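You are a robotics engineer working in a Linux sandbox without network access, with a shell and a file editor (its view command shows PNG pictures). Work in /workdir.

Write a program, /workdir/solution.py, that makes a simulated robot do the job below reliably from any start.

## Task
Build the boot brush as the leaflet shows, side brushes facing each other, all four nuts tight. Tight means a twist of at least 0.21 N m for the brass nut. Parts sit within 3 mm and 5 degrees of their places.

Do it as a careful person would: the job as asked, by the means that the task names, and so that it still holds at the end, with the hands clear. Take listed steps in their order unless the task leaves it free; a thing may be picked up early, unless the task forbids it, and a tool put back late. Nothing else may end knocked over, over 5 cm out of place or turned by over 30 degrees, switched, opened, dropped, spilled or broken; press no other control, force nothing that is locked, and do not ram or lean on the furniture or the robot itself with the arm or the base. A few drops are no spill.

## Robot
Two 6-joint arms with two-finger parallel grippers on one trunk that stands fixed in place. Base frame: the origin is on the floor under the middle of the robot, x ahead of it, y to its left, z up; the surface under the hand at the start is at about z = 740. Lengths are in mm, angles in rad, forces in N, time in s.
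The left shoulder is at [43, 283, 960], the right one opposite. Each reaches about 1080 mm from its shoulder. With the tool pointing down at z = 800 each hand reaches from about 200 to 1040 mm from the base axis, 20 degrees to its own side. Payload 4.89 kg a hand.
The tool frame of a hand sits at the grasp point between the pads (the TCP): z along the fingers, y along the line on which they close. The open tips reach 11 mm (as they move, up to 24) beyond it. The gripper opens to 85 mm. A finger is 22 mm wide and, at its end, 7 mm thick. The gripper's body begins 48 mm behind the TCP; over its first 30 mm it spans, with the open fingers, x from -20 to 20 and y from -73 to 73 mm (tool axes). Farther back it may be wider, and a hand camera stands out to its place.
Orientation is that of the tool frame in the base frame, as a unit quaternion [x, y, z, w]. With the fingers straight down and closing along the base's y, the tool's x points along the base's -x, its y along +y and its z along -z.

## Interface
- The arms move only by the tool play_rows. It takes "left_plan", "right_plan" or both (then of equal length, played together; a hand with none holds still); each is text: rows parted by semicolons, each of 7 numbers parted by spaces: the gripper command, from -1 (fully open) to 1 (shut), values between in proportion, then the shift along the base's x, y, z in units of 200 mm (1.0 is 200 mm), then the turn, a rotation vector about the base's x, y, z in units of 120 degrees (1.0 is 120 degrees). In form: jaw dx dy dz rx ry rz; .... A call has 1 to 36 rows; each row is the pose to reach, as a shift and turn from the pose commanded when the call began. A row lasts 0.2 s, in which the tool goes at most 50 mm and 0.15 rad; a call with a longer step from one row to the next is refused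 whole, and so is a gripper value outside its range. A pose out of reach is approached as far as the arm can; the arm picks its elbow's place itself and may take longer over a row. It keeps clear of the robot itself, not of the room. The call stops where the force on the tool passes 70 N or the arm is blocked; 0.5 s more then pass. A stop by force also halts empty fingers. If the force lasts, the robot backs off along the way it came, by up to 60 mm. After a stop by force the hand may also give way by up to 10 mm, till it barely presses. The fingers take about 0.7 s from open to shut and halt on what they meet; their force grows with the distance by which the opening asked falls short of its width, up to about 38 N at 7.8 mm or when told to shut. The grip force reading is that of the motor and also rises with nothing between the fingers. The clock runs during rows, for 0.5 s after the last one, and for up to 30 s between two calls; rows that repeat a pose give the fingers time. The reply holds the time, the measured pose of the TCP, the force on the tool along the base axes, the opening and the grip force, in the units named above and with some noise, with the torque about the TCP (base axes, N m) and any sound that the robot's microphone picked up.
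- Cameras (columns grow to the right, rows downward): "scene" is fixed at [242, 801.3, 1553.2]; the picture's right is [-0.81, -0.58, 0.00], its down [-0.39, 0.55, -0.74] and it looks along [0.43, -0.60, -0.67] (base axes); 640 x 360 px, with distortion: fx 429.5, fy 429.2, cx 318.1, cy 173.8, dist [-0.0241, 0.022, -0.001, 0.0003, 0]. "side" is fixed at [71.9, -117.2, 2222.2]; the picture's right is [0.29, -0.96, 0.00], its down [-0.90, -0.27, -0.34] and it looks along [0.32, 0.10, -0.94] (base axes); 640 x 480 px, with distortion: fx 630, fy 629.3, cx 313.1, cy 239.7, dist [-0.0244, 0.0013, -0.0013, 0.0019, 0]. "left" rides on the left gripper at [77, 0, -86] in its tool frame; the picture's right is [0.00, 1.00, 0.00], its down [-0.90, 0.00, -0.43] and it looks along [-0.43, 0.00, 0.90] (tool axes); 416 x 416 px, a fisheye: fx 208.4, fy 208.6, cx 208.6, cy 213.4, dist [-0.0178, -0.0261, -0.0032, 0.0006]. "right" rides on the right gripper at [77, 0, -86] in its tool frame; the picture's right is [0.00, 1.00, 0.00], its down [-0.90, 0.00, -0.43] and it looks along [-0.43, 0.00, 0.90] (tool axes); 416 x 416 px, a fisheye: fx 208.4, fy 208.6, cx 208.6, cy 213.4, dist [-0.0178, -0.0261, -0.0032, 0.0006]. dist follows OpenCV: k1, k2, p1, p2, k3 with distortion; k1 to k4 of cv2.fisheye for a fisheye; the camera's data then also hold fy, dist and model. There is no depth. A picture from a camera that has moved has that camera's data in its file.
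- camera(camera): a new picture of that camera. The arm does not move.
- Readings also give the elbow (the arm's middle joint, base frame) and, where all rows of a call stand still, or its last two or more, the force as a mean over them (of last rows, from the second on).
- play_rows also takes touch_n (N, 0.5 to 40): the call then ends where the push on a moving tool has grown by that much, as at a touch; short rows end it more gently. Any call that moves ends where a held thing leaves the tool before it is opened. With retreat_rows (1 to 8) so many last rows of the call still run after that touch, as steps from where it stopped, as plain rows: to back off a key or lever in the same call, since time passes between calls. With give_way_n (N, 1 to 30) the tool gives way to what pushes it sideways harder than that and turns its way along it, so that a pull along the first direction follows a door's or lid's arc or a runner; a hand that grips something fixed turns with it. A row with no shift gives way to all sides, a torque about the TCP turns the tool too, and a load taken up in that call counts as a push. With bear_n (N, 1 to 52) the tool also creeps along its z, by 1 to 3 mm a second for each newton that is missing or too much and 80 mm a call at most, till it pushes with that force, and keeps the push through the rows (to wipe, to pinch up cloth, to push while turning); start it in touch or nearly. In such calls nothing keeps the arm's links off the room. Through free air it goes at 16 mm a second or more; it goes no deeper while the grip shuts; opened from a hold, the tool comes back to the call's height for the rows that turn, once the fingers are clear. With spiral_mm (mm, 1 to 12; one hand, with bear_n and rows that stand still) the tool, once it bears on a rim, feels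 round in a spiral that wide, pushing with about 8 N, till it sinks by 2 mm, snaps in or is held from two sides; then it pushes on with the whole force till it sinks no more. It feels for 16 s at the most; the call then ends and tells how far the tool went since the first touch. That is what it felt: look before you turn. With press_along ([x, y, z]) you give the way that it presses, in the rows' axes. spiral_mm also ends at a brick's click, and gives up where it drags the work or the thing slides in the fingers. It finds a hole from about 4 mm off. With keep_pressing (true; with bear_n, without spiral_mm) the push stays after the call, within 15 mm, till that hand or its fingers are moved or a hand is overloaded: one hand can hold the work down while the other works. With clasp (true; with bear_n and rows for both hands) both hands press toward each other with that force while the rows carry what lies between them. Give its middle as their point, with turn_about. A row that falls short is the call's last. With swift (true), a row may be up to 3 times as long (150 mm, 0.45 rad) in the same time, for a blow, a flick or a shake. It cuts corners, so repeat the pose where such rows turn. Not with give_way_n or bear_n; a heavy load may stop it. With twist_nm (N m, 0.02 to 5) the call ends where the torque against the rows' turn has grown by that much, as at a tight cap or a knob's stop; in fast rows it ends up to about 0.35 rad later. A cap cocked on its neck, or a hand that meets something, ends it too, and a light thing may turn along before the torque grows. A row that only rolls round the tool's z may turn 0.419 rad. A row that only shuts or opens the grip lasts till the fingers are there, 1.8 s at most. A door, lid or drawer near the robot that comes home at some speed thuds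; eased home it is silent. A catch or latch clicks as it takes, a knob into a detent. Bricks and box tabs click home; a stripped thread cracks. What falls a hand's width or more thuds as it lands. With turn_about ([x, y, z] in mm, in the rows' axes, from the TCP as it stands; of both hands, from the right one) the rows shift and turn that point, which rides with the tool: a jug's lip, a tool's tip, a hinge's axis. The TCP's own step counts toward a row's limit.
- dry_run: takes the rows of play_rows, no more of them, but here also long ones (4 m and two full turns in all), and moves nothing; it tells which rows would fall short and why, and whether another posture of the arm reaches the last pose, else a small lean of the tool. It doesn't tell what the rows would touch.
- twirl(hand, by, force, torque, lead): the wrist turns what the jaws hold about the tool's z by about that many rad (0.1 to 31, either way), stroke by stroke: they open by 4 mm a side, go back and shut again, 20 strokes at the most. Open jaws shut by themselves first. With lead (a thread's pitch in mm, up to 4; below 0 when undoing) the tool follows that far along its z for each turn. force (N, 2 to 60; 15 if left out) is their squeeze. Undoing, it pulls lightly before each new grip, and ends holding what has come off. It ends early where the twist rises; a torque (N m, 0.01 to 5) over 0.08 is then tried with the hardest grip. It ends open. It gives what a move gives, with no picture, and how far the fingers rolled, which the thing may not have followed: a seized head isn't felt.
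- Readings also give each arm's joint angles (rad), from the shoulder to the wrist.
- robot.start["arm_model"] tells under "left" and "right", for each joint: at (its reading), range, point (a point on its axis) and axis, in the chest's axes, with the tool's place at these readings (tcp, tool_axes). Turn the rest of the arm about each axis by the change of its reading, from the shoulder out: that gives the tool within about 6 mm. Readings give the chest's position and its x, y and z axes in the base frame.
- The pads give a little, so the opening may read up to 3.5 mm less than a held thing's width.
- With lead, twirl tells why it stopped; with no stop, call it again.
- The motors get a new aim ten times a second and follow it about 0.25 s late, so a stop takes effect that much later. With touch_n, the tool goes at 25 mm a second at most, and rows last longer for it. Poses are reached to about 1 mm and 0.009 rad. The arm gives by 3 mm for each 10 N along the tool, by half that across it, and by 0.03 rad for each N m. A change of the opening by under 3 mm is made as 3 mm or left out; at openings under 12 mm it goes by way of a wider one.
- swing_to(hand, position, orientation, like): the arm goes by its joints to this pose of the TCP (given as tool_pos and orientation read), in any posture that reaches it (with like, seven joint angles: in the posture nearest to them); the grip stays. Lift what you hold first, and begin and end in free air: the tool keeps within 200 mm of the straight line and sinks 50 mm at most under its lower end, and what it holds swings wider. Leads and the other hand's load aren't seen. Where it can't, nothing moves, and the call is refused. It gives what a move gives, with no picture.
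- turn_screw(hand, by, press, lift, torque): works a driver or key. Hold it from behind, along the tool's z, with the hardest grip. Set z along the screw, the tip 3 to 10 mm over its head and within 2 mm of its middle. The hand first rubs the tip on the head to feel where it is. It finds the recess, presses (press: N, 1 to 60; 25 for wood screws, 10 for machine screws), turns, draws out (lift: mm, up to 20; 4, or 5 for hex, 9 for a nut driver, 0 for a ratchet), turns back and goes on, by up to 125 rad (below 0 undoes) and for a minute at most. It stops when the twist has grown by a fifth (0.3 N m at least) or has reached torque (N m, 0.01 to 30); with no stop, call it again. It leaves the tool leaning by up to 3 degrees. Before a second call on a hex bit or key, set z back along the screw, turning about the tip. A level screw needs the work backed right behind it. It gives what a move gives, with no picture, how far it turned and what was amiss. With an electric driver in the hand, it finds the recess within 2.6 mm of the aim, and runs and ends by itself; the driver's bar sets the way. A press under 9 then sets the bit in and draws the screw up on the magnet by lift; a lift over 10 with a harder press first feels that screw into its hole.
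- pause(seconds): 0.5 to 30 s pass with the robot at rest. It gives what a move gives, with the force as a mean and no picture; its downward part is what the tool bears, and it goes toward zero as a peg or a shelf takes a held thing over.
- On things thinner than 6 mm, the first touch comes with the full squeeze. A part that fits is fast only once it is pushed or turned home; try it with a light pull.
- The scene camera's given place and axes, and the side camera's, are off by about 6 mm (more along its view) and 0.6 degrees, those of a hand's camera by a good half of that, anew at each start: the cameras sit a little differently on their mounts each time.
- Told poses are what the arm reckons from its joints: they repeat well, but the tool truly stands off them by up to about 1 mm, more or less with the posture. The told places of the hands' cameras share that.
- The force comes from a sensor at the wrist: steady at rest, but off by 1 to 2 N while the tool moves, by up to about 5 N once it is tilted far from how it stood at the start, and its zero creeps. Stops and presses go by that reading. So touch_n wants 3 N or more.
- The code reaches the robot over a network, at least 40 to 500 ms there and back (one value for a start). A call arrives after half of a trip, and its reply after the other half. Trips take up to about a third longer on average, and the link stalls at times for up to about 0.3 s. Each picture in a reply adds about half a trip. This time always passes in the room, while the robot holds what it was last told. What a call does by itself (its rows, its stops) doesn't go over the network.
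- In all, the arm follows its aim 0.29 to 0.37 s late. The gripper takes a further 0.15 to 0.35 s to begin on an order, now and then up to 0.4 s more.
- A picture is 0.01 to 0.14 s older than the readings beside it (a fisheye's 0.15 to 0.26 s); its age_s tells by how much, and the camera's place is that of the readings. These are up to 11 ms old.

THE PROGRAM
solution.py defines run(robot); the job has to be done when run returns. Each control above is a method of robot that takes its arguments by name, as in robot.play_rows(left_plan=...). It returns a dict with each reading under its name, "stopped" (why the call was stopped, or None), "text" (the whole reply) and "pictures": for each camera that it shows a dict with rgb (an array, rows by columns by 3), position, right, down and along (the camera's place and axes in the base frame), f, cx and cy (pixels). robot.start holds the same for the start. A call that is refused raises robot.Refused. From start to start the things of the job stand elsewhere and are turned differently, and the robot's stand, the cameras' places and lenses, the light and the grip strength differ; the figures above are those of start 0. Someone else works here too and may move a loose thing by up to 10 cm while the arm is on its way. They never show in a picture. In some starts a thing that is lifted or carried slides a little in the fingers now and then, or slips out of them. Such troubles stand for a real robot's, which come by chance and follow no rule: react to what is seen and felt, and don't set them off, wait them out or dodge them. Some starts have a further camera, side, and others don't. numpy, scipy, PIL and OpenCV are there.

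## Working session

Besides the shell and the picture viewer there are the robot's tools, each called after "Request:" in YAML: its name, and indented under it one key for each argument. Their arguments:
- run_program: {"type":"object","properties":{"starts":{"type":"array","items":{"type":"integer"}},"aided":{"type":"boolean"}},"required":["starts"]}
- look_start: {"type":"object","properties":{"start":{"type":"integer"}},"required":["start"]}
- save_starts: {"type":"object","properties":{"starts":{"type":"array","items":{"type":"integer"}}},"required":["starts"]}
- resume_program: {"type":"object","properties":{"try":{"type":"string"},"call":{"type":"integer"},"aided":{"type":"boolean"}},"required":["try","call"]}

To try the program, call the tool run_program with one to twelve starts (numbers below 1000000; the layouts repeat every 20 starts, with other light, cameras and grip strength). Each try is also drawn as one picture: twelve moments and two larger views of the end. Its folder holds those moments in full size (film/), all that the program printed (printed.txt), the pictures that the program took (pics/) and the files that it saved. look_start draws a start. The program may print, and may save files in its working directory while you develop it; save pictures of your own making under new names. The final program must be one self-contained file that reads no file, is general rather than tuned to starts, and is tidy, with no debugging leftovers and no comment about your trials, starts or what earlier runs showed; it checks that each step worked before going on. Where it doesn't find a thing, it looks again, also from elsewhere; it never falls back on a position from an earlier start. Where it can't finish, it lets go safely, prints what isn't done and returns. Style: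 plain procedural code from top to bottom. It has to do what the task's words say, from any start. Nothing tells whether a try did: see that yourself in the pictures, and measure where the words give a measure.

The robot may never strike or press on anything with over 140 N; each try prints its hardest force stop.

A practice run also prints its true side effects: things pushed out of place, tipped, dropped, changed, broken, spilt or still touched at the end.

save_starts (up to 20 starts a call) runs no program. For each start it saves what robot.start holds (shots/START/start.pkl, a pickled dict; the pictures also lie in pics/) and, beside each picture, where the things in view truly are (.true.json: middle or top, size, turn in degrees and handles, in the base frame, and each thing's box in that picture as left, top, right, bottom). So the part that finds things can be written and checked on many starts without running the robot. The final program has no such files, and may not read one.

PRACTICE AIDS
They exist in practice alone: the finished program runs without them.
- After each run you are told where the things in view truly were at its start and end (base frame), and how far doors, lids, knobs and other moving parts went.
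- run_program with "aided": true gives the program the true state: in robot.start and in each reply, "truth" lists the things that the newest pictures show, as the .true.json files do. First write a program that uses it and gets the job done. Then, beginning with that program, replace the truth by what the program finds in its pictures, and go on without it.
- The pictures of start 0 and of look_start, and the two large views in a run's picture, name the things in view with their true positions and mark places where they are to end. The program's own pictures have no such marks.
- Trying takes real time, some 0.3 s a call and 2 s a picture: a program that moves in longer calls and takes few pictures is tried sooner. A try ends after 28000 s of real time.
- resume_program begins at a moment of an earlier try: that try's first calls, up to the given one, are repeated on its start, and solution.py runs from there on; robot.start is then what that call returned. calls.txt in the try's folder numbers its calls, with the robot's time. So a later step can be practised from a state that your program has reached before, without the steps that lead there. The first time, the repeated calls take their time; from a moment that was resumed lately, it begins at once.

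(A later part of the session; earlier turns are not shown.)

```bash
cd /workdir && cat src/10_shapes.py src/30_motion.py
```

```text
"""Build the boot brush: sole brushes, heel bar, cheeks, side brushes, top rails, nuts.

Poses are 4 x 4 matrices in mm. A part's frame sits under its middle, x along its
length and z up. A hand's frame sits at the TCP, z up the wrist, y along the closing
line and x away from the camera, so that a hand pointing down has only a heading.
"""
from types import SimpleNamespace

import cv2
import numpy as np
from numpy.linalg import inv, norm
from scipy.ndimage import gaussian_filter1d
from scipy.spatial.transform import Rotation

ARMS = {"left": 1, "right": -1}
TABLE_COLOUR = np.array([95.0, 120.0, 150.0])
RED, WARM, WHITE, UNBLUE = range(4)


# ---------------------------------------------------------------- geometry

def frame(x=0.0, y=0.0, z=0.0, yaw=0.0, pitch=0.0, roll=0.0):
    pose = np.eye(4)
    pose[:3, :3] = Rotation.from_euler("ZYX", [yaw, pitch, roll]).as_matrix()
    pose[:3, 3] = x, y, z
    return pose


def coords(pose):
    """The arguments of frame() that give this pose."""
    return np.r_[pose[:3, 3], Rotation.from_matrix(pose[:3, :3]).as_euler("ZYX")]


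def moved(pose, points):
    return np.asarray(points, float) @ pose[:3, :3].T + pose[:3, 3]


def raised(pose, height):
    return frame(z=height) @ pose


def wrap(angle):
    return (angle + np.pi) % (2 * np.pi) - np.pi


def unit(vectors):
    return vectors / (norm(vectors, axis=-1, keepdims=True) + 1e-12)


def box(x0, x1, y0, y1, z0, z1):
    """A box as the pose of its middle and its half sizes."""
    return (frame((x0 + x1) / 2, (y0 + y1) / 2, (z0 + z1) / 2),
            np.abs([x1 - x0, y1 - y0, z1 - z0]) / 2)


def boxes_at(pose, boxes):
    return [(pose @ middle, half) for middle, half in boxes]


def skin(boxes, spacing):
    """Points all over the surfaces of the boxes."""
    points = []
    for middle, half in boxes:
        axes = [np.linspace(-h, h, int(np.ceil(2 * h / spacing)) + 1) for h in half]
        grid = np.stack(np.meshgrid(*axes), -1).reshape(-1, 3)
        points.append(moved(middle, grid[(np.abs(grid) > half - 1e-6).any(1)]))
    return np.concatenate(points)


def distance(points, boxes):
    """The least distance from the points to the boxes, below zero inside them."""
    least = np.inf
    for middle, half in boxes:
        out = np.abs((points - middle[:3, 3]) @ middle[:3, :3]) - half
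        least = min(least, (norm(np.maximum(out, 0), axis=1) + np.minimum(out.max(1), 0)).min())
    return least


def hidden(points, boxes):
    """Which of the points one of the boxes hides from the origin."""
    blocked = np.zeros(len(points), bool)
    for middle, half in boxes:
        eye = -middle[:3, 3] @ middle[:3, :3]
        ray = points @ middle[:3, :3] + 1e-9
        a, b = (-half - eye) / ray, (half - eye) / ray
        enter, leave = np.minimum(a, b).max(1), np.maximum(a, b).min(1)
        blocked |= (enter < leave) & (enter < 1) & (leave > 0)
    return blocked


# ---------------------------------------------------------------- shapes
# An edge sample is a row: its point, the normals of the two faces that meet there, the
# shade that falls off outward, 1 if it also shows where both faces are in view, and the
# radius to which it is rounded.

def line(start, end, face, side, shade, sharp=0, rounding=0.0, spacing=3.0):
    start, end = np.array(start, float), np.array(end, float)
    length, trim = norm(end - start), 1.3 + rounding
    count = max(2, int(length / spacing))
    along = np.linspace(trim, length - trim, count)[:, None] / length
    return np.c_[start + (end - start) * along, np.tile([*face, *side, shade, sharp, rounding], (count, 1))]


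def outline(corners, z, shade, **options):
    """The edge of a top face whose corners run counter-clockwise."""
    rows = []
    for a, b in zip(corners, corners[1:] + corners[:1]):
        side = unit(np.array([b[1] - a[1], a[0] - b[0], 0.0]))
        rows.append(line((*a, z), (*b, z), (0, 0, 1), side, shade, **options))
    return np.concatenate(rows)


def rectangle(x0, x1, y0, y1):
    return [(x0, y0), (x1, y0), (x1, y1), (x0, y1)]


def circle(x, y, z, radius, shade, count, sharp=1, rounding=0.0):
    """The rim of a round top, or of a hole if the radius is below zero."""
    angle = np.arange(count) * 2 * np.pi / count
    out = np.c_[np.cos(angle), np.sin(angle), np.zeros(count)]
    return np.c_[(x, y, z) + radius * out, np.tile([0, 0, 1], (count, 1)), out,
                 np.tile([shade, sharp, rounding], (count, 1))]


def skirt(corners, low, high, **options):
    """The lower and the upright edges of a wooden block, which show against the table."""
    rows = []
    for a, b, c in zip(corners, corners[1:] + corners[:1], corners[2:] + corners[:2]):
        face, side = (unit(np.array([q[1] - p[1], p[0] - q[0], 0.0])) for p, q in ((a, b), (b, c)))
        rows += [line((*a, low), (*b, low), face, (0, 0, -1), UNBLUE, **options),
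                 line((*b, low), (*b, high), face, side, UNBLUE, **options)]
    return np.concatenate(rows)


BOARD_TOP, STUD_TOP = 24.0, 154.0
BOARD = rectangle(-125.4, 125.4, -114.4, 86.4)
STUDS = [(x, y) for x in (-100, 100) for y in (-55, 55)]
PEGS = [(x, y) for x in (-35, 35) for y in (-52, 0, 52)]
PINS = [(x, -97) for x in (-45, 45)]
CHEEK_TOP = [(-70, -16), (70, -16), (70, 16), (30, 16), (30, 12), (36.5, 12), (36.5, -1),
             (-36.5, -1), (-36.5, 12), (-30, 12), (-30, 16), (-70, 16)]

# boxes: the solid shape. edges: what is matched in pictures. faces: what shows from
# above, as a material, a rectangle and a height. count: how many the kit holds.
SHAPES = {
    "base": SimpleNamespace(
        count=1, yaws=range(0, 180, 3), flips=[np.eye(4), frame(y=-28, yaw=np.pi)],
        boxes=[box(-125, 125, -114, 86, 0, BOARD_TOP - 1)]
        + [box(x - 4, x + 4, y - 4, y + 4, BOARD_TOP, STUD_TOP) for x, y in STUDS],
        edges=np.concatenate(
            [outline(BOARD, 22.2, UNBLUE, rounding=1.6, spacing=5), skirt(BOARD, 2.3, 22, rounding=5, spacing=5)]
            + [circle(x, y, 34.3, 3.4, RED, 12) for x, y in PEGS]
            + [circle(x, y, 38.6, 2.6, WHITE, 10) for x, y in PINS]
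            + [circle(x, y, 154.8, 3.35, WHITE, 24, 0, 1.9) for x, y in STUDS]),
        faces=[("board", (-125, 125, -114, 86), BOARD_TOP)]),
    "sole brush": SimpleNamespace(
        count=3, yaws=range(0, 180, 5), flips=[np.eye(4)],
        boxes=[box(-55, 55, -18, 18, 0, 14), box(-50, 50, -16.5, 16.5, 14, 40)],
        edges=np.r_[outline(rectangle(-55, 55, -18, 18), 14, UNBLUE, spacing=1.5),
                    skirt(rectangle(-55, 55, -18, 18), 0, 14, spacing=1.5)],
        faces=[("bristle", (-53, 53, -16, 16), 39)]),
    "heel bar": SimpleNamespace(
        count=1, yaws=range(0, 180, 4), flips=[np.eye(4)],
        boxes=[box(-60, 60, -8, 8, 0, 33)],
        edges=outline(rectangle(-59.4, 59.4, -7.5, 7.5), 33.2, WHITE, sharp=1, spacing=1.5),
        faces=[("steel", (-60, 60, -8, 8), 33)]),
    "cheek": SimpleNamespace(
        count=2, yaws=range(0, 360, 5), flips=[np.eye(4), frame(yaw=np.pi)],
        boxes=[box(-70, 70, -16, -1, 0, 105), box(-70, 70, -16, 16, 0, 45),
               box(-70, -36.5, -16, 16, 0, 105), box(36.5, 70, -16, 16, 0, 105),
               box(-70, -30, 12, 16, 0, 105), box(30, 70, 12, 16, 0, 105)],
        edges=np.concatenate([outline(CHEEK_TOP, 105, RED, sharp=1), skirt(rectangle(-70, 70, -16, 16), 0, 105)]
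                             + [circle(x, 0, 105, -4.7, RED, 20) for x in (-55, 55)]),
        faces=[("beech", (-70, 70, -16, -1), 105), ("beech", (-70, -34, -1, 16), 105),
               ("beech", (34, 70, -1, 16), 105)]),
    "side brush": SimpleNamespace(
        count=2, yaws=range(0, 360, 6), flips=[np.eye(4)],
        boxes=[box(-36, 36, -6, 6, 0, 59), box(-25, 25, 6, 38, 4, 55)],
        edges=np.r_[outline(rectangle(-36, 36, -6, 6), 59, WARM, rounding=1, spacing=2),
                    skirt(rectangle(-36, 36, -6, 6), 0, 59, rounding=1, spacing=2)],
        faces=[("board", (-36, 36, -6, 6), 59), ("black", (-25, 25, 6, 38), 55)]),
    "top rail": SimpleNamespace(
        count=2, yaws=range(0, 180, 4), flips=[np.eye(4)],
        boxes=[box(-70, 70, -16, 16, 0, 8)],
        edges=np.concatenate([outline(rectangle(-70, 70, -16, 16), 8, WHITE, sharp=1)]
                             + [circle(x, 0, 8, -4.8, WHITE, 20) for x in (-55, 55)]),
        faces=[("steel", (-70, 70, -16, 16), 8)]),
    "nut": SimpleNamespace(
        count=4, yaws=[0], flips=[np.eye(4)],
        boxes=[box(-14, 14, -5, 5, 0, 14), box(-5, 5, -14, 14, 0, 14), box(-10, 10, -10, 10, 0, 14)],
        edges=np.r_[circle(0, 0, 14, 14.2, WARM, 32), circle(0, 0, 14, -4.5, RED, 24)],
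        faces=[("brass", (-13, 13, -13, 13), 14)]),
    "leaflet": SimpleNamespace(
        count=1, yaws=range(-30, 31, 2), flips=[np.eye(4)],
        boxes=[(frame(70, 0, 132, pitch=-1.082) @ frame(z=-10), np.array([150.0, 212.0, 11.0])),
               box(105, 195, -212, 212, 0, 190)],
        edges=np.concatenate(
            [line((0, -210, 1), (0, 210, 1), (-0.883, 0, 0.469), (-0.469, 0, -0.883), RED, 1, spacing=10)]
            + [line((0, s * 210, 1), (70, s * 210, 132), (-0.883, 0, 0.469), (0, s, 0), RED, 1, spacing=10)
               for s in (-1, 1)]),
        faces=[("paper", (0, 30, -210, 210), 28), ("table", (-18, -2, -210, 210), 0),
               ("table", (0, 50, 212, 230), 0), ("table", (0, 50, -230, -212), 0)]),
}


def tip_reach(gap):
    """How far the finger tips reach beyond the TCP at this opening."""
    return np.sqrt(57.5 ** 2 - (gap / 2 - 5.7) ** 2) - 33.0


def hand_boxes(gap):
    """The fingers, their links and the gripper's body, in the hand's frame."""
    tip, y = -tip_reach(gap), gap / 2
    boxes = [box(-22, 22, -45, 45, 46, 110)]
    for s in (-1, 1):
        boxes += [box(-11, 11, s * y, s * (y + 7.5), tip, tip + 38),
                  box(-8, 8, s * y, s * (y + 14), tip + 8, tip + 38),
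                  box(-20, 20, s * (y + 1), s * (y + 32), tip + 35, tip + 60),
                  box(-20, 20, s * min(y + 1, 14), s * max(y + 32, 66), tip + 52, 85)]
    return boxes


WRIST_BOXES = [box(-93, -62, -16, 16, 74, 115), box(-62, -40, -8, 8, 90, 140), box(-45, 45, -45, 45, 100, 290)]


# ---------------------------------------------------------------- moving the arms

class Trouble(Exception):
    """A step did not work out."""


def hand_pose(job, arm):
    pose = frame(*job.read[arm + "_tool_pos"])
    pose[:3, :3] = Rotation.from_quat(job.read[arm + "_orientation"]).as_matrix() @ np.diag([-1.0, 1, -1])
    return pose


def gap_of(job, arm):
    return job.read[arm + "_finger_gap"]


def play(job, arm, poses, **options):
    """Play the poses as rows. Returns why the robot stopped short, or None."""
    for first in range(0, len(poses), 20):
        aim, rows = job.aim[arm], []
        for pose in poses[first:first + 20]:
            turn = Rotation.from_matrix(pose[:3, :3] @ aim[:3, :3].T).as_rotvec() / (2 * np.pi / 3)
            rows.append(" ".join(f"{v:.5f}" for v in (job.jaw[arm], *(pose - aim)[:3, 3] / 200, *turn)))
        job.read = job.robot.play_rows(**{arm + "_plan": ";".join(rows)}, **options)
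        job.aim[arm] = hand_pose(job, arm) if job.read["stopped"] else pose
        load = held_by(job, arm)
        if load and gap_of(job, arm) < load.width - 6:
            forget(job, load)
            raise Trouble(f"the {load.kind} slipped out of the {arm} hand")
        if job.read["stopped"]:
            return job.read["stopped"]
    return None


def set_gap(job, arm, gap):
    """Open the fingers to this gap; at 0 they shut with their whole force."""
    job.jaw[arm] = float(np.clip(1 - gap / 42.6, -1, 1))
    play(job, arm, [job.aim[arm]])


def azimuth(arm, position):
    """The direction in which the arm stretches to hold its hand over this position."""
    x, y = position[0] - 60, position[1] - ARMS[arm] * 420
    return np.arctan2(y, x) + ARMS[arm] * np.arcsin(min(1, 133 / np.hypot(x, y)))


def wrist_turn(arm, pose):
    return wrap(coords(pose)[3] - azimuth(arm, pose[:3, 3]))


def between(arm, start, end, step=45.0):
    """Row poses along the straight line, the wrist turning within its range."""
    a, b = coords(start), coords(end)
    a[3], b[3] = wrist_turn(arm, start), wrist_turn(arm, end)
    swing = abs(b[3] - a[3] + azimuth(arm, b) - azimuth(arm, a)) + norm(b[4:] - a[4:])
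    count = int(max(norm(b[:3] - a[:3]) / step, swing / 0.12)) + 1
    rows = a + (b - a) * np.arange(1, count + 1)[:, None] / count
    return [frame(*row[:3], row[3] + azimuth(arm, row), *row[4:]) for row in rows]


def move(job, arm, *goals, step=45.0, rest=0):
    """Go through the goals in straight lines, through air that should be free."""
    poses = [job.aim[arm]]
    for goal in goals:
        if len(poses) == 1 or not np.allclose(goal, poses[-1]):
            poses += between(arm, poses[-1], goal, step)
    stopped = play(job, arm, poses[1:] + poses[-1:] * rest)
    if stopped or norm((hand_pose(job, arm) - poses[-1])[:3, 3]) > 4:
        job.aim[arm] = hand_pose(job, arm)
        raise Trouble(f"the {arm} hand did not get through: {stopped or 'out of reach'}")


def held_by(job, arm):
    return next((thing for thing in job.things if thing.holder == arm), None)


def load_boxes(job, arm):
    thing = held_by(job, arm)
    return boxes_at(thing.pose, SHAPES[thing.kind].boxes) if thing else []


def take_view(job, arm, settle=False):
    if settle:
        play(job, arm, [job.aim[arm]] * 2)
    picture = job.robot.camera(camera=arm)["pictures"][arm]
    view = make_view(arm, picture, hand_pose(job, arm), gap_of(job, arm))
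    view.held = load_boxes(job, arm)
    return view


# ---------------------------------------------------------------- keeping clear

SURVEY_HEIGHT, TALLEST_PART = 315.0, 105.0
SURVEY_SHIFTS = [(0, 0), (70, 90), (-110, -60)]


def stretch(arm, pose):
    """How far the wrist is from the shoulder when the hand has this pose."""
    wrist = moved(pose, (0, 0, 242)) - (60, ARMS[arm] * 420, 960)
    return np.hypot(np.sqrt(max(wrist[0] ** 2 + wrist[1] ** 2 - 133 ** 2, 0)) - 100, wrist[2])


def in_reach(arm, pose, spare=15):
    return (150 < stretch(arm, pose) < 817 - spare and abs(wrist_turn(arm, pose)) < 2.85
            and ARMS[arm] * pose[1, 3] > -310)


def hand_skin(gap, load=()):
    return np.r_[skin(hand_boxes(gap) + list(load), 6), skin(WRIST_BOXES, 9)]


FOREARM_SKIN = skin([box(-160, 45, -55, 190, 182, 300)], 20)


def clearance(arm, pose, points, obstacles):
    """The least distance of the hand's points and of the forearm from the obstacles, 60 at most."""
    forearm = frame(*moved(pose, (0, 0, 242)), azimuth(arm, pose[:3, 3])) @ frame(z=-242)
    points = np.r_[moved(pose, points), moved(forearm, FOREARM_SKIN * (1, ARMS[arm], 1))]
    low, high = points.min(0) - 60, points.max(0) + 60
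    least = 60.0
    for middle, half in obstacles:
        extent = np.abs(middle[:3, :3]) @ half
        if (middle[:3, 3] + extent > low).all() and (middle[:3, 3] - extent < high).all():
            near = points[(np.abs(points - middle[:3, 3]) < extent + least).all(1)]
            if len(near):
                least = min(least, distance(near, [(middle, half)]))
    return least


def at_height(pose, z):
    return raised(pose, z - pose[2, 3])


def lowest_level(job, arm, start, end, low, points):
    """The lowest height from low up at which the hand gets from start to end with room to spare."""
    obstacles = scene_boxes(job)
    if norm((end - start)[:2, 3]) > 120:
        obstacles.append(box(0, 1500, -1000, 1000, job.table, job.table + TALLEST_PART))
    for z in np.arange(low, job.table + 480, 15):
        first, last = at_height(start, z), at_height(end, z)
        if not (in_reach(arm, first, 5) and in_reach(arm, last, 5)):
            break
        if all(clearance(arm, pose, points, obstacles) > 20 for pose in between(arm, first, last, 25)):
            return z
    return None


def follow(job, arm, way, rest):
    """Go along the way; a load is lifted slowly to its first point."""
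    if held_by(job, arm) and way[0][2, 3] > job.aim[arm][2, 3] + 1:
        move(job, arm, way[0], step=18)
    move(job, arm, *way, rest=rest)


def travel(job, arm, goal, rest=0):
    """Go up, across and down to the goal, if need be by way of a place nearer to the robot."""
    start, points = job.aim[arm], hand_skin(gap_of(job, arm), load_boxes(job, arm))
    if norm((goal - start)[:2]) < 1.5:
        return move(job, arm, goal, rest=rest)
    z = lowest_level(job, arm, start, goal, max(start[2, 3], goal[2, 3]), points)
    if z:
        return follow(job, arm, [at_height(start, z), at_height(goal, z), goal], rest)
    for x in (650, 500, 380):
        for y in (start[1, 3], goal[1, 3], ARMS[arm] * 250):
            hub = frame(x, y, 0, azimuth(arm, (x, y)) + (wrist_turn(arm, start) + wrist_turn(arm, goal)) / 2)
            z = lowest_level(job, arm, start, hub, start[2, 3], points)
            then = z and lowest_level(job, arm, hub, goal, goal[2, 3], points)
            if then:
                return follow(job, arm, [at_height(start, z), at_height(hub, z), at_height(hub, then),
                                         at_height(goal, then), goal], rest)
    raise Trouble(f"no clear way for the {arm} hand")


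def rise(job, arm):
    """Take the hand straight up, as far toward the height for looking round as it can go."""
    start = job.aim[arm]
    for z in np.arange(job.table + SURVEY_HEIGHT, start[2, 3], -15):
        if in_reach(arm, at_height(start, z), 5):
            return move(job, arm, at_height(start, z), step=20)


def park(job, arm):
    goal = frame(480, ARMS[arm] * 520, job.table + SURVEY_HEIGHT)
    if norm((job.aim[arm] - goal)[:3, 3]) > 5:
        travel(job, arm, goal)


def make_room(job, arm):
    """Take the other hand out of this one's way."""
    park(job, next(other for other in ARMS if other != arm))


def give_of(job, arm):
    """How far the hand is held up above where it is told to be: a measure of how hard it bears."""
    return (hand_pose(job, arm) - job.aim[arm])[2, 3]


def lower(job, arm, goal, force, step=2.0):
    """Go slowly down to the goal, or till the hand bears on something. Returns how far above the goal it stays."""
    for _ in range(8):
        if not play(job, arm, between(arm, job.aim[arm], goal, step), touch_n=force):
            break
        play(job, arm, [at_height(job.aim[arm], max(job.aim[arm][2, 3] - 3.5, goal[2, 3]))] * 2)
        if give_of(job, arm) > 1.6:
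            break
    z = hand_pose(job, arm)[2, 3]
    if give_of(job, arm) > 1:
        play(job, arm, [at_height(job.aim[arm], z - 0.4)])
    return z - goal[2, 3]


def land(job, arm, goal, points, within):
    """Come down on the goal again and again till these points of the hand are within so much of it."""
    aim = goal
    for attempt in range(10):
        move(job, arm, *[raised(aim, 3)] * (attempt > 0), aim, rest=1)
        miss = (moved(hand_pose(job, arm), points) - moved(goal, points))[:, :2]
        if norm(miss, axis=1).max() < within * (1 + 0.1 * attempt):
            break
        error = coords(hand_pose(job, arm)) - coords(goal)
        aim = frame(*(coords(aim) - 0.4 * np.r_[error[:2], 0, wrap(error[3]), 0, 0]))
```

```bash
cd /workdir && cat src/40_job.py
```

```text
# ---------------------------------------------------------------- looking round

def views_from(job, arm, poses):
    """Pictures from those of the poses that the hand can take."""
    views, points = [], hand_skin(gap_of(job, arm), load_boxes(job, arm))
    for pose in poses:
        if in_reach(arm, pose) and clearance(arm, pose, points, scene_boxes(job)) > 20:
            travel(job, arm, pose, rest=3)
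            views.append(take_view(job, arm))
    return views


def survey(job, shift):
    """Pictures of the whole table from above, by both hands."""
    views = []
    for arm, side in ARMS.items():
        make_room(job, arm)
        spots = np.add([(470, 520), (750, 520), (750, 300), (730, 90), (470, 90), (470, 300)], shift)
        views += views_from(job, arm, [frame(x, side * y, job.table + SURVEY_HEIGHT) for x, y in spots])
    for view in views:
        mark_materials(job, view)
    return views


def calibrate(job, arm):
    """Find how the camera sits on the hand, from views all round the base."""
    x, y, _ = moved(job.base.pose, (0, -14, 0))
    make_room(job, arm)
    stances = ((-2, 0, 210, 0), (-1, 20, 260, 0.3), (0, 0, 210, 0), (0, 90, 220, -0.45), (1, 20, 260, 0.3), (2, 0, 210, 0))
    views = views_from(job, arm, [frame(x, y, job.table + height, yaw + azimuth(arm, (x, y))) @ frame(-back, pitch=pitch)
                                  for yaw, back, height, pitch in stances])
    pose, mount, match = fit_mount(job, views, job.base) if len(views) > 2 else (None, None, 0)
    if match < 0.7:
        raise Trouble("the base does not look as it should")
    job.base.pose, job.mount[arm] = pose, mount
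    job.calibrated[arm] = pose[2, 3]
    job.table = np.mean(list(job.calibrated.values()))


def take_stock(job):
    """Free both hands and find everything on the table anew, from other places too if need be."""
    free_hands(job)
    views = []
    for shift in SURVEY_SHIFTS:
        views += survey(job, shift)
        if find_base(job, views):
            find_things(job, views)
            if len(job.calibrated) < len(ARMS):
                for arm in reversed(ARMS):
                    calibrate(job, arm)
                find_things(job, views)
            job.outline = table_outline(job, views)
            if not any(missing(job, kind) for kind in SHAPES):
                break
    if job.outline is None:
        raise Trouble("the base is nowhere to be seen")


def look_at(job, arm, thing, poses):
    """Measure where a thing stands, and make sure that the last view still agrees. Returns the views."""
    views = views_from(job, arm, poses)
    if not views:
        raise Trouble(f"no view of the {thing.kind}")
    pose, match = fit_standing(job, views, thing)
    put_at(job, thing, pose)
    last_pose, last_match = fit_standing(job, views[-1:], thing)
    if min(match, last_match) < 0.25 or norm((last_pose - pose)[:3, 3]) > 4:
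        raise Trouble(f"the {thing.kind} is not where it was")
    return views


# ---------------------------------------------------------------- picking up and setting down

def holds(x, y, z, width, turns, back=0.0, margin=14.0):
    """Grips at a point of a part: the hand's pose on it, what lies between the fingers and how far they open."""
    return [SimpleNamespace(pose=frame(x, y, z, np.radians(turn)) @ frame(back), width=width, gap=min(85, width + margin))
            for turn in turns]


# grips: how the part is held to fit it. slide: how far along it the fingers may take it just
# to carry it. entry: how far over its seat it first meets its guides. short: how far over
# its seat the fingers have to let it go. guides: how far out the points lie that must line up.
HANDLING = {
    "sole brush": SimpleNamespace(grips=holds(0, 0, 28, 36, (0, 180), back=8), slide=30, entry=10, short=0, guides=35),
    "heel bar": SimpleNamespace(grips=holds(0, 0, 32, 16, (0, 180)), slide=35, entry=16, short=0, guides=45),
    "cheek": SimpleNamespace(grips=holds(0, -8.5, 99, 15, (0, 180), margin=12), slide=14, entry=130, short=0, guides=55),
    "side brush": SimpleNamespace(grips=holds(0, 0, 61, 72, (90, 270)), slide=0, entry=60, short=17, guides=36),
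    "top rail": SimpleNamespace(grips=holds(0, 0, 24.4, 32, (0, 180)), slide=40, entry=25, short=0, guides=55),
    "nut": SimpleNamespace(grips=holds(0, 0, 26.5, 30, range(0, 360, 45)), slide=0, entry=17, short=0, guides=0),
}


def spare_grips(kind):
    """Further grips, off the middle or leaning, that do for carrying a part out of a tight place."""
    how, spare = HANDLING[kind], []
    for grip in how.grips + (holds(0, 16, 65, 44, (0, 180)) if kind == "side brush" else []):
        for slide in {-how.slide, 0, how.slide}:
            for lean in (-0.45, 0, 0.45):
                pose = grip.pose @ frame(slide, z=6 * abs(lean), pitch=lean)
                spare.append(SimpleNamespace(pose=pose, width=grip.width, gap=grip.gap))
    return spare


def room_at(job, arm, pose, gap, load=(), without=()):
    """The hand's clearance on its way straight down to the pose; below zero if it is out of reach."""
    if not (in_reach(arm, pose) and in_reach(arm, raised(pose, 100))):
        return -50
    points, obstacles = hand_skin(gap, load), scene_boxes(job, without)
    return min(clearance(arm, raised(pose, height), points, obstacles) for height in (0, 30, 60, 100))


def pick(job, arm, thing, grip):
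    make_room(job, arm)
    set_gap(job, arm, 85)
    above = raised(thing.pose @ grip.pose, 65)
    if not any(clearance(arm, pose, hand_skin(85), scene_boxes(job)) > 20 for pose in (above, raised(above, 60))):
        above = raised(above, 70)
    look_at(job, arm, thing, [above @ frame(60, z=30), raised(above, 60), above])
    goal = thing.pose @ grip.pose
    set_gap(job, arm, grip.gap)
    travel(job, arm, raised(goal, 65))
    if lower(job, arm, goal, 6, 4) > 2:
        raise Trouble(f"the fingers met something on their way down to the {thing.kind}")
    land(job, arm, goal, [(0, 0, 0)], 0.5)
    set_gap(job, arm, 0)
    if abs(gap_of(job, arm) - grip.width) > 3.5:
        set_gap(job, arm, grip.gap)
        raise Trouble(f"the fingers did not close on the {thing.kind}")
    x, _, z, _, pitch, _ = coords(inv(hand_pose(job, arm)) @ goal)
    thing.home, thing.width = thing.pose, gap_of(job, arm)
    thing.pose, thing.holder = frame(x, 0, z, pitch=pitch) @ inv(grip.pose), arm
    if any(grip is other for other in HANDLING[thing.kind].grips):
        thing.pose = fit_held(job, take_view(job, arm), thing)
    move(job, arm, raised(goal, 25), step=15, rest=2)
    check_hold(job, arm)


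def check_hold(job, arm):
    thing = held_by(job, arm)
    if abs(gap_of(job, arm) - thing.width) > 1.5:
        raise Trouble(f"the {thing.kind} has slid in the fingers")


def set_down(job, arm, place):
    """Stand what the hand holds on the table, feeling for the touch."""
    thing = held_by(job, arm)
    goal = place @ inv(thing.pose)
    make_room(job, arm)
    travel(job, arm, raised(goal, 45))
    lower(job, arm, raised(goal, -5), 6)
    thing.pose, thing.holder = place, None
    set_gap(job, arm, min(85, thing.width + 12))
    move(job, arm, raised(job.aim[arm], 65), step=15)


def free_hands(job):
    """Put what the hands hold back where it came from, and raise them."""
    for arm in ARMS:
        if held_by(job, arm):
            set_down(job, arm, held_by(job, arm).home)
    for arm in ARMS:
        rise(job, arm)
        set_gap(job, arm, 85)


def free_place(job, arm):
    """A roomy pose on the table for what the hand holds, in easy reach of both arms if there is one."""
    thing, obstacles, spots, places = held_by(job, arm), scene_boxes(job), [], []
    for x in range(280, 900, 25):
        for y in range(-550, 551, 25):
            hand = frame(x, y, job.table + 120, azimuth(arm, (x, y)))
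            if in_reach(arm, hand, 40) and cv2.pointPolygonTest(job.outline, (x, y), True) > 85:
                room = distance(np.array([[x, y, job.table + 10], [x, y, job.table + 120]]), obstacles)
                shared = all(in_reach(other, hand, 50) for other in ARMS)
                spots.append((min(room, 130) + 60 * shared - abs(y) / 50, x, y, shared))
    for _, x, y, shared in sorted(spots, reverse=True)[:30:2]:
        for turn in np.arange(-1.5, 1.6, 0.5):
            place = frame(x, y, job.table, azimuth(arm, (x, y)) + turn + coords(thing.pose)[3])
            room = room_at(job, arm, place @ inv(thing.pose), min(85, thing.width + 12), load_boxes(job, arm))
            if room > 8:
                places.append((min(room, 35) + 20 * shared - abs(turn), place))
    if not places:
        raise Trouble(f"no room to set the {thing.kind} down")
    return max(places, key=lambda entry: entry[0])[1]


# ---------------------------------------------------------------- fitting a part

def search_pattern(guides):
    """Shifts of a part to try in turn, nearest first."""
    shifts = [frame()]
    for radius, count in ((0.65, 6), (1.3, 10)):
        shifts += [frame(radius * np.cos(a), radius * np.sin(a)) for a in np.arange(count) * 2 * np.pi / count]
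        if guides:
            shifts += [frame(yaw=sign * radius / guides) for sign in (-1, 1)]
    return shifts


def enter(job, arm, thing, seat):
    """Feel the held part onto its guides with light touches, lifting it between them."""
    how = HANDLING[thing.kind]
    guides = moved(thing.pose, [(-how.guides, 0, 0), (how.guides, 0, 0)])
    check_hold(job, arm)
    if lower(job, arm, seat @ frame(z=how.entry + 1.5) @ inv(thing.pose), 6) > 1.5:
        raise Trouble(f"the {thing.kind} hangs lower in the fingers than it did")
    for shift in search_pattern(how.guides):
        land(job, arm, seat @ shift @ frame(z=how.entry + 1.5) @ inv(thing.pose), guides, 0.3)
        start = job.aim[arm]
        for depth in (3.2, 5, 7.5):
            play(job, arm, [raised(start, -depth)] * 2)
            if give_of(job, arm) > 2.2:
                break
        else:
            return
        move(job, arm, start)
    raise Trouble(f"the {thing.kind} did not go on")


def line_up(job, arm, thing, seat):
    """Bring the held part over its seat and measure that from close by. Returns the seat's pose."""
    how, base = HANDLING[thing.kind], job.base
    high = base.pose @ seat @ frame(z=max(STUD_TOP + 25 - seat[2, 3], how.entry + 25)) @ inv(thing.pose)
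    views = look_at(job, arm, base, [high @ frame(y=side) for side in (-50, 50, 0)])
    near = base.pose @ seat @ frame(z=how.entry + 12) @ inv(thing.pose)
    travel(job, arm, at_height(near, high[2, 3]))
    if lower(job, arm, near, 8, 5) > 2:
        raise Trouble(f"the {thing.kind} met something on its way down")
    views += [take_view(job, arm, settle=True)]
    put_at(job, base, fit_standing(job, views, base, (2.5, 1.5, 1.5), (1, 1, 0.05, 0.005))[0])
    if thing.kind != "side brush":
        return base.pose @ seat
    cheek = min((t for t in job.things if t.kind == "cheek"), key=lambda t: norm((t.pose - near)[:2, 3]))
    return fit_standing(job, views, cheek, (4, 2.5, 1.5, 1.5), (1, 1, 0.05, 0.01))[0] @ IN_SLOT


def press_home(job, arm, thing, goal):
    """Slide the part down its guides, let go and press on its top, which also tells its height."""
    how, grip = HANDLING[thing.kind], inv(thing.pose)
    end = at_height(job.aim[arm], (goal @ grip)[2, 3] + how.short)
    if lower(job, arm, raised(end, -3 * (not how.short)), 8) > 11:
        raise Trouble(f"the {thing.kind} did not go all the way down")
    thing.holder = None
    set_gap(job, arm, thing.width + 5)
    top = goal[2, 3] + max(middle[2, 3] + half[2] for middle, half in SHAPES[thing.kind].boxes) + tip_reach(0)
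    move(job, arm, at_height(job.aim[arm], top + how.short + 14), step=15)
    set_gap(job, arm, 0)
    proud = lower(job, arm, at_height(job.aim[arm], top - 4), 8) - 4
    move(job, arm, at_height(job.aim[arm], top + how.short + 25), step=15)
    if abs(proud) > 2.5:
        set_gap(job, arm, thing.width + 8)
        lower(job, arm, at_height(end, (goal @ grip)[2, 3] + max(proud, how.short)), 6)
        set_gap(job, arm, 0)
        thing.holder = arm
        raise Trouble(f"the {thing.kind} stands {proud:.0f} mm off its seat")


def screw_down(job, arm, thing, goal):
    """Turn the nut down its thread till it is tight, setting the hand to its height again and again."""
    grip = goal @ inv(thing.pose)
    lower(job, arm, at_height(job.aim[arm], grip[2, 3] + THREAD - 1), 5, 1)
    forget(job, thing)
    set_gap(job, arm, 44)
    rolled, misses, stops = 0.0, 0, 0
    while rolled < 80 and misses < 3 and stops < 3:
        left = max(0, THREAD - PITCH * rolled / (2 * np.pi))
        move(job, arm, frame(*goal[:2, 3], grip[2, 3] + left, coords(job.aim[arm])[3]), rest=1)
        job.read = job.robot.twirl(hand=arm, by=10, lead=PITCH, torque=NUT_TORQUE)
        job.aim[arm], stopped = hand_pose(job, arm), job.read["stopped"] or ""
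        rolled += job.read["fingers rolled"]
        misses += "nothing" in stopped
        stops += bool(stopped)
        set_gap(job, arm, 44)
        if "torque asked" in stopped and PITCH * rolled / (2 * np.pi) > THREAD - 1.2:
            break
    else:
        if misses == 3:
            raise Trouble("the nut is not on its stud")
        job.flaws.append("a nut is on its stud, but may not be tight")
    job.things.append(thing)
    move(job, arm, raised(job.aim[arm], 40), step=15)


def fit(job, arm, thing, seat):
    goal = line_up(job, arm, thing, seat)
    enter(job, arm, thing, goal)
    (screw_down if thing.kind == "nut" else press_home)(job, arm, thing, goal)
    thing.pose, thing.holder, thing.seat = goal, None, seat


# ---------------------------------------------------------------- the order of work

def strain(arm, pose):
    """How awkward a pose is for the arm."""
    return 0.7 * abs(wrist_turn(arm, pose)) + max(0, stretch(arm, pose) - 650) / 25


def ways_to_pick(job, thing, grips):
    """The arms and grips that can take the thing, each with its merit."""
    ways = []
    for arm in ARMS:
        for grip in grips:
            pose = thing.pose @ grip.pose
            room = room_at(job, arm, pose, grip.gap, without=[thing])
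            if room > 3:
                ways.append((min(room, 12) - strain(arm, raised(pose, 100)) - norm(coords(grip.pose)[[0, 4]] * (0.05, 6)),
                             arm, grip))
    return ways


def ways_to_seat(job, kind, arm, grip, seats):
    """The seats, turned as the part allows, to which the arm can bring it in this grip, each with its merit."""
    how, ways = HANDLING[kind], []
    for number, seat in enumerate(seats):
        for spin in {"cheek": [0], "side brush": [0], "nut": range(0, 360, 90)}.get(kind, [0, 180]):
            turned = seat @ frame(yaw=np.radians(spin))
            end = job.base.pose @ turned @ grip.pose
            if in_reach(arm, raised(end, max(STUD_TOP - seat[2, 3], how.entry) + 25)):
                room = room_at(job, arm, raised(end, how.short), grip.width + 5)
                ways.append((min(room, 8) - strain(arm, raised(end, how.entry)), number, turned))
    return ways


def loose_parts(job):
    return [thing for thing in job.things if thing.kind in HANDLING and thing.seat is None]


def choose(job, kind, seats):
    """The loose part, the arm, the grip and the seat that leave the hand most room, or None."""
    grips, ways = HANDLING[kind].grips, []
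    ends = {(arm, id(grip)): ways_to_seat(job, kind, arm, grip, seats) for arm in ARMS for grip in grips}
    for thing in loose_parts(job):
        for merit, arm, grip in ways_to_pick(job, thing, grips) if thing.kind == kind else []:
            ways += [(merit + more, thing, arm, grip, number, seat) for more, number, seat in ends[arm, id(grip)]]
    return max(ways, key=lambda way: way[0])[1:] if ways else None


def rearrange(job, kind):
    """Carry a part of this kind, or else its nearest neighbour, to a better place."""
    wanted = [thing for thing in loose_parts(job) if thing.kind == kind]
    if not wanted:
        raise Trouble(f"no {kind} is to be seen")
    for thing in sorted(loose_parts(job), key=lambda thing: min(norm((thing.pose - w.pose)[:2, 3]) for w in wanted)):
        ways = ways_to_pick(job, thing, spare_grips(thing.kind))
        if ways:
            _, arm, grip = max(ways, key=lambda way: way[0])
            pick(job, arm, thing, grip)
            return set_down(job, arm, free_place(job, arm))
    raise Trouble(f"no hand can get at the {kind}")


THREAD, PITCH, NUT_TORQUE = 7.5, 1.25, 0.3
IN_SLOT = frame(0, 5.5, 45)
STEPS = [
    ("sole brush", [frame(0, 0, BOARD_TOP)]),
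    ("sole brush", [frame(0, y, BOARD_TOP) for y in (-52, 52)]),
    ("heel bar", [frame(0, -97, BOARD_TOP)]),
    ("cheek", [frame(100 * side, 0, BOARD_TOP, side * np.pi / 2) for side in (-1, 1)]),
    ("side brush", [frame(100 * side, 0, BOARD_TOP, side * np.pi / 2) @ IN_SLOT for side in (-1, 1)]),
    ("top rail", [frame(100 * side, 0, BOARD_TOP + 105, np.pi / 2) for side in (-1, 1)]),
    ("nut", [frame(x, y, BOARD_TOP + 113) for x, y in STUDS]),
]


def fit_next(job, kind, seats):
    """Fit one part of this kind and strike its seat from the list. Returns whether that worked."""
    for _ in range(10):
        try:
            if not job.known:
                take_stock(job)
                job.known = True
            way = choose(job, kind, seats)
            if way:
                thing, arm, grip, number, seat = way
                pick(job, arm, thing, grip)
                fit(job, arm, thing, seat)
                del seats[number]
                return True
            rearrange(job, kind)
        except (Trouble, job.robot.Refused) as trouble:
            print(f"Looking again: {trouble}.")
            job.known = False
    return False


def run(robot):
    base = new_thing("base", frame(z=-1000))
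    job = SimpleNamespace(robot=robot, read=robot.start, table=740.0, outline=None, base=base, things=[base],
                          known=False, calibrated={}, flaws=[],
                          mount={arm: nominal_mount() for arm in ARMS}, jaw={arm: -1.0 for arm in ARMS})
    job.aim = {arm: hand_pose(job, arm) for arm in ARMS}
    steps = [(kind, list(seats)) for kind, seats in STEPS]
    for kind, seats in steps:
        while seats and fit_next(job, kind, seats):
            pass
        if seats:
            break
    try:
        free_hands(job)
        for arm in ARMS:
            park(job, arm)
    except (Trouble, robot.Refused) as trouble:
        job.flaws.append(str(trouble))
    job.flaws += [f"{len(seats)} x {kind} not fitted" for kind, seats in steps if seats]
    print("Not done: " + "; ".join(job.flaws) if job.flaws else "The boot brush is built and all four nuts are tight.")
```

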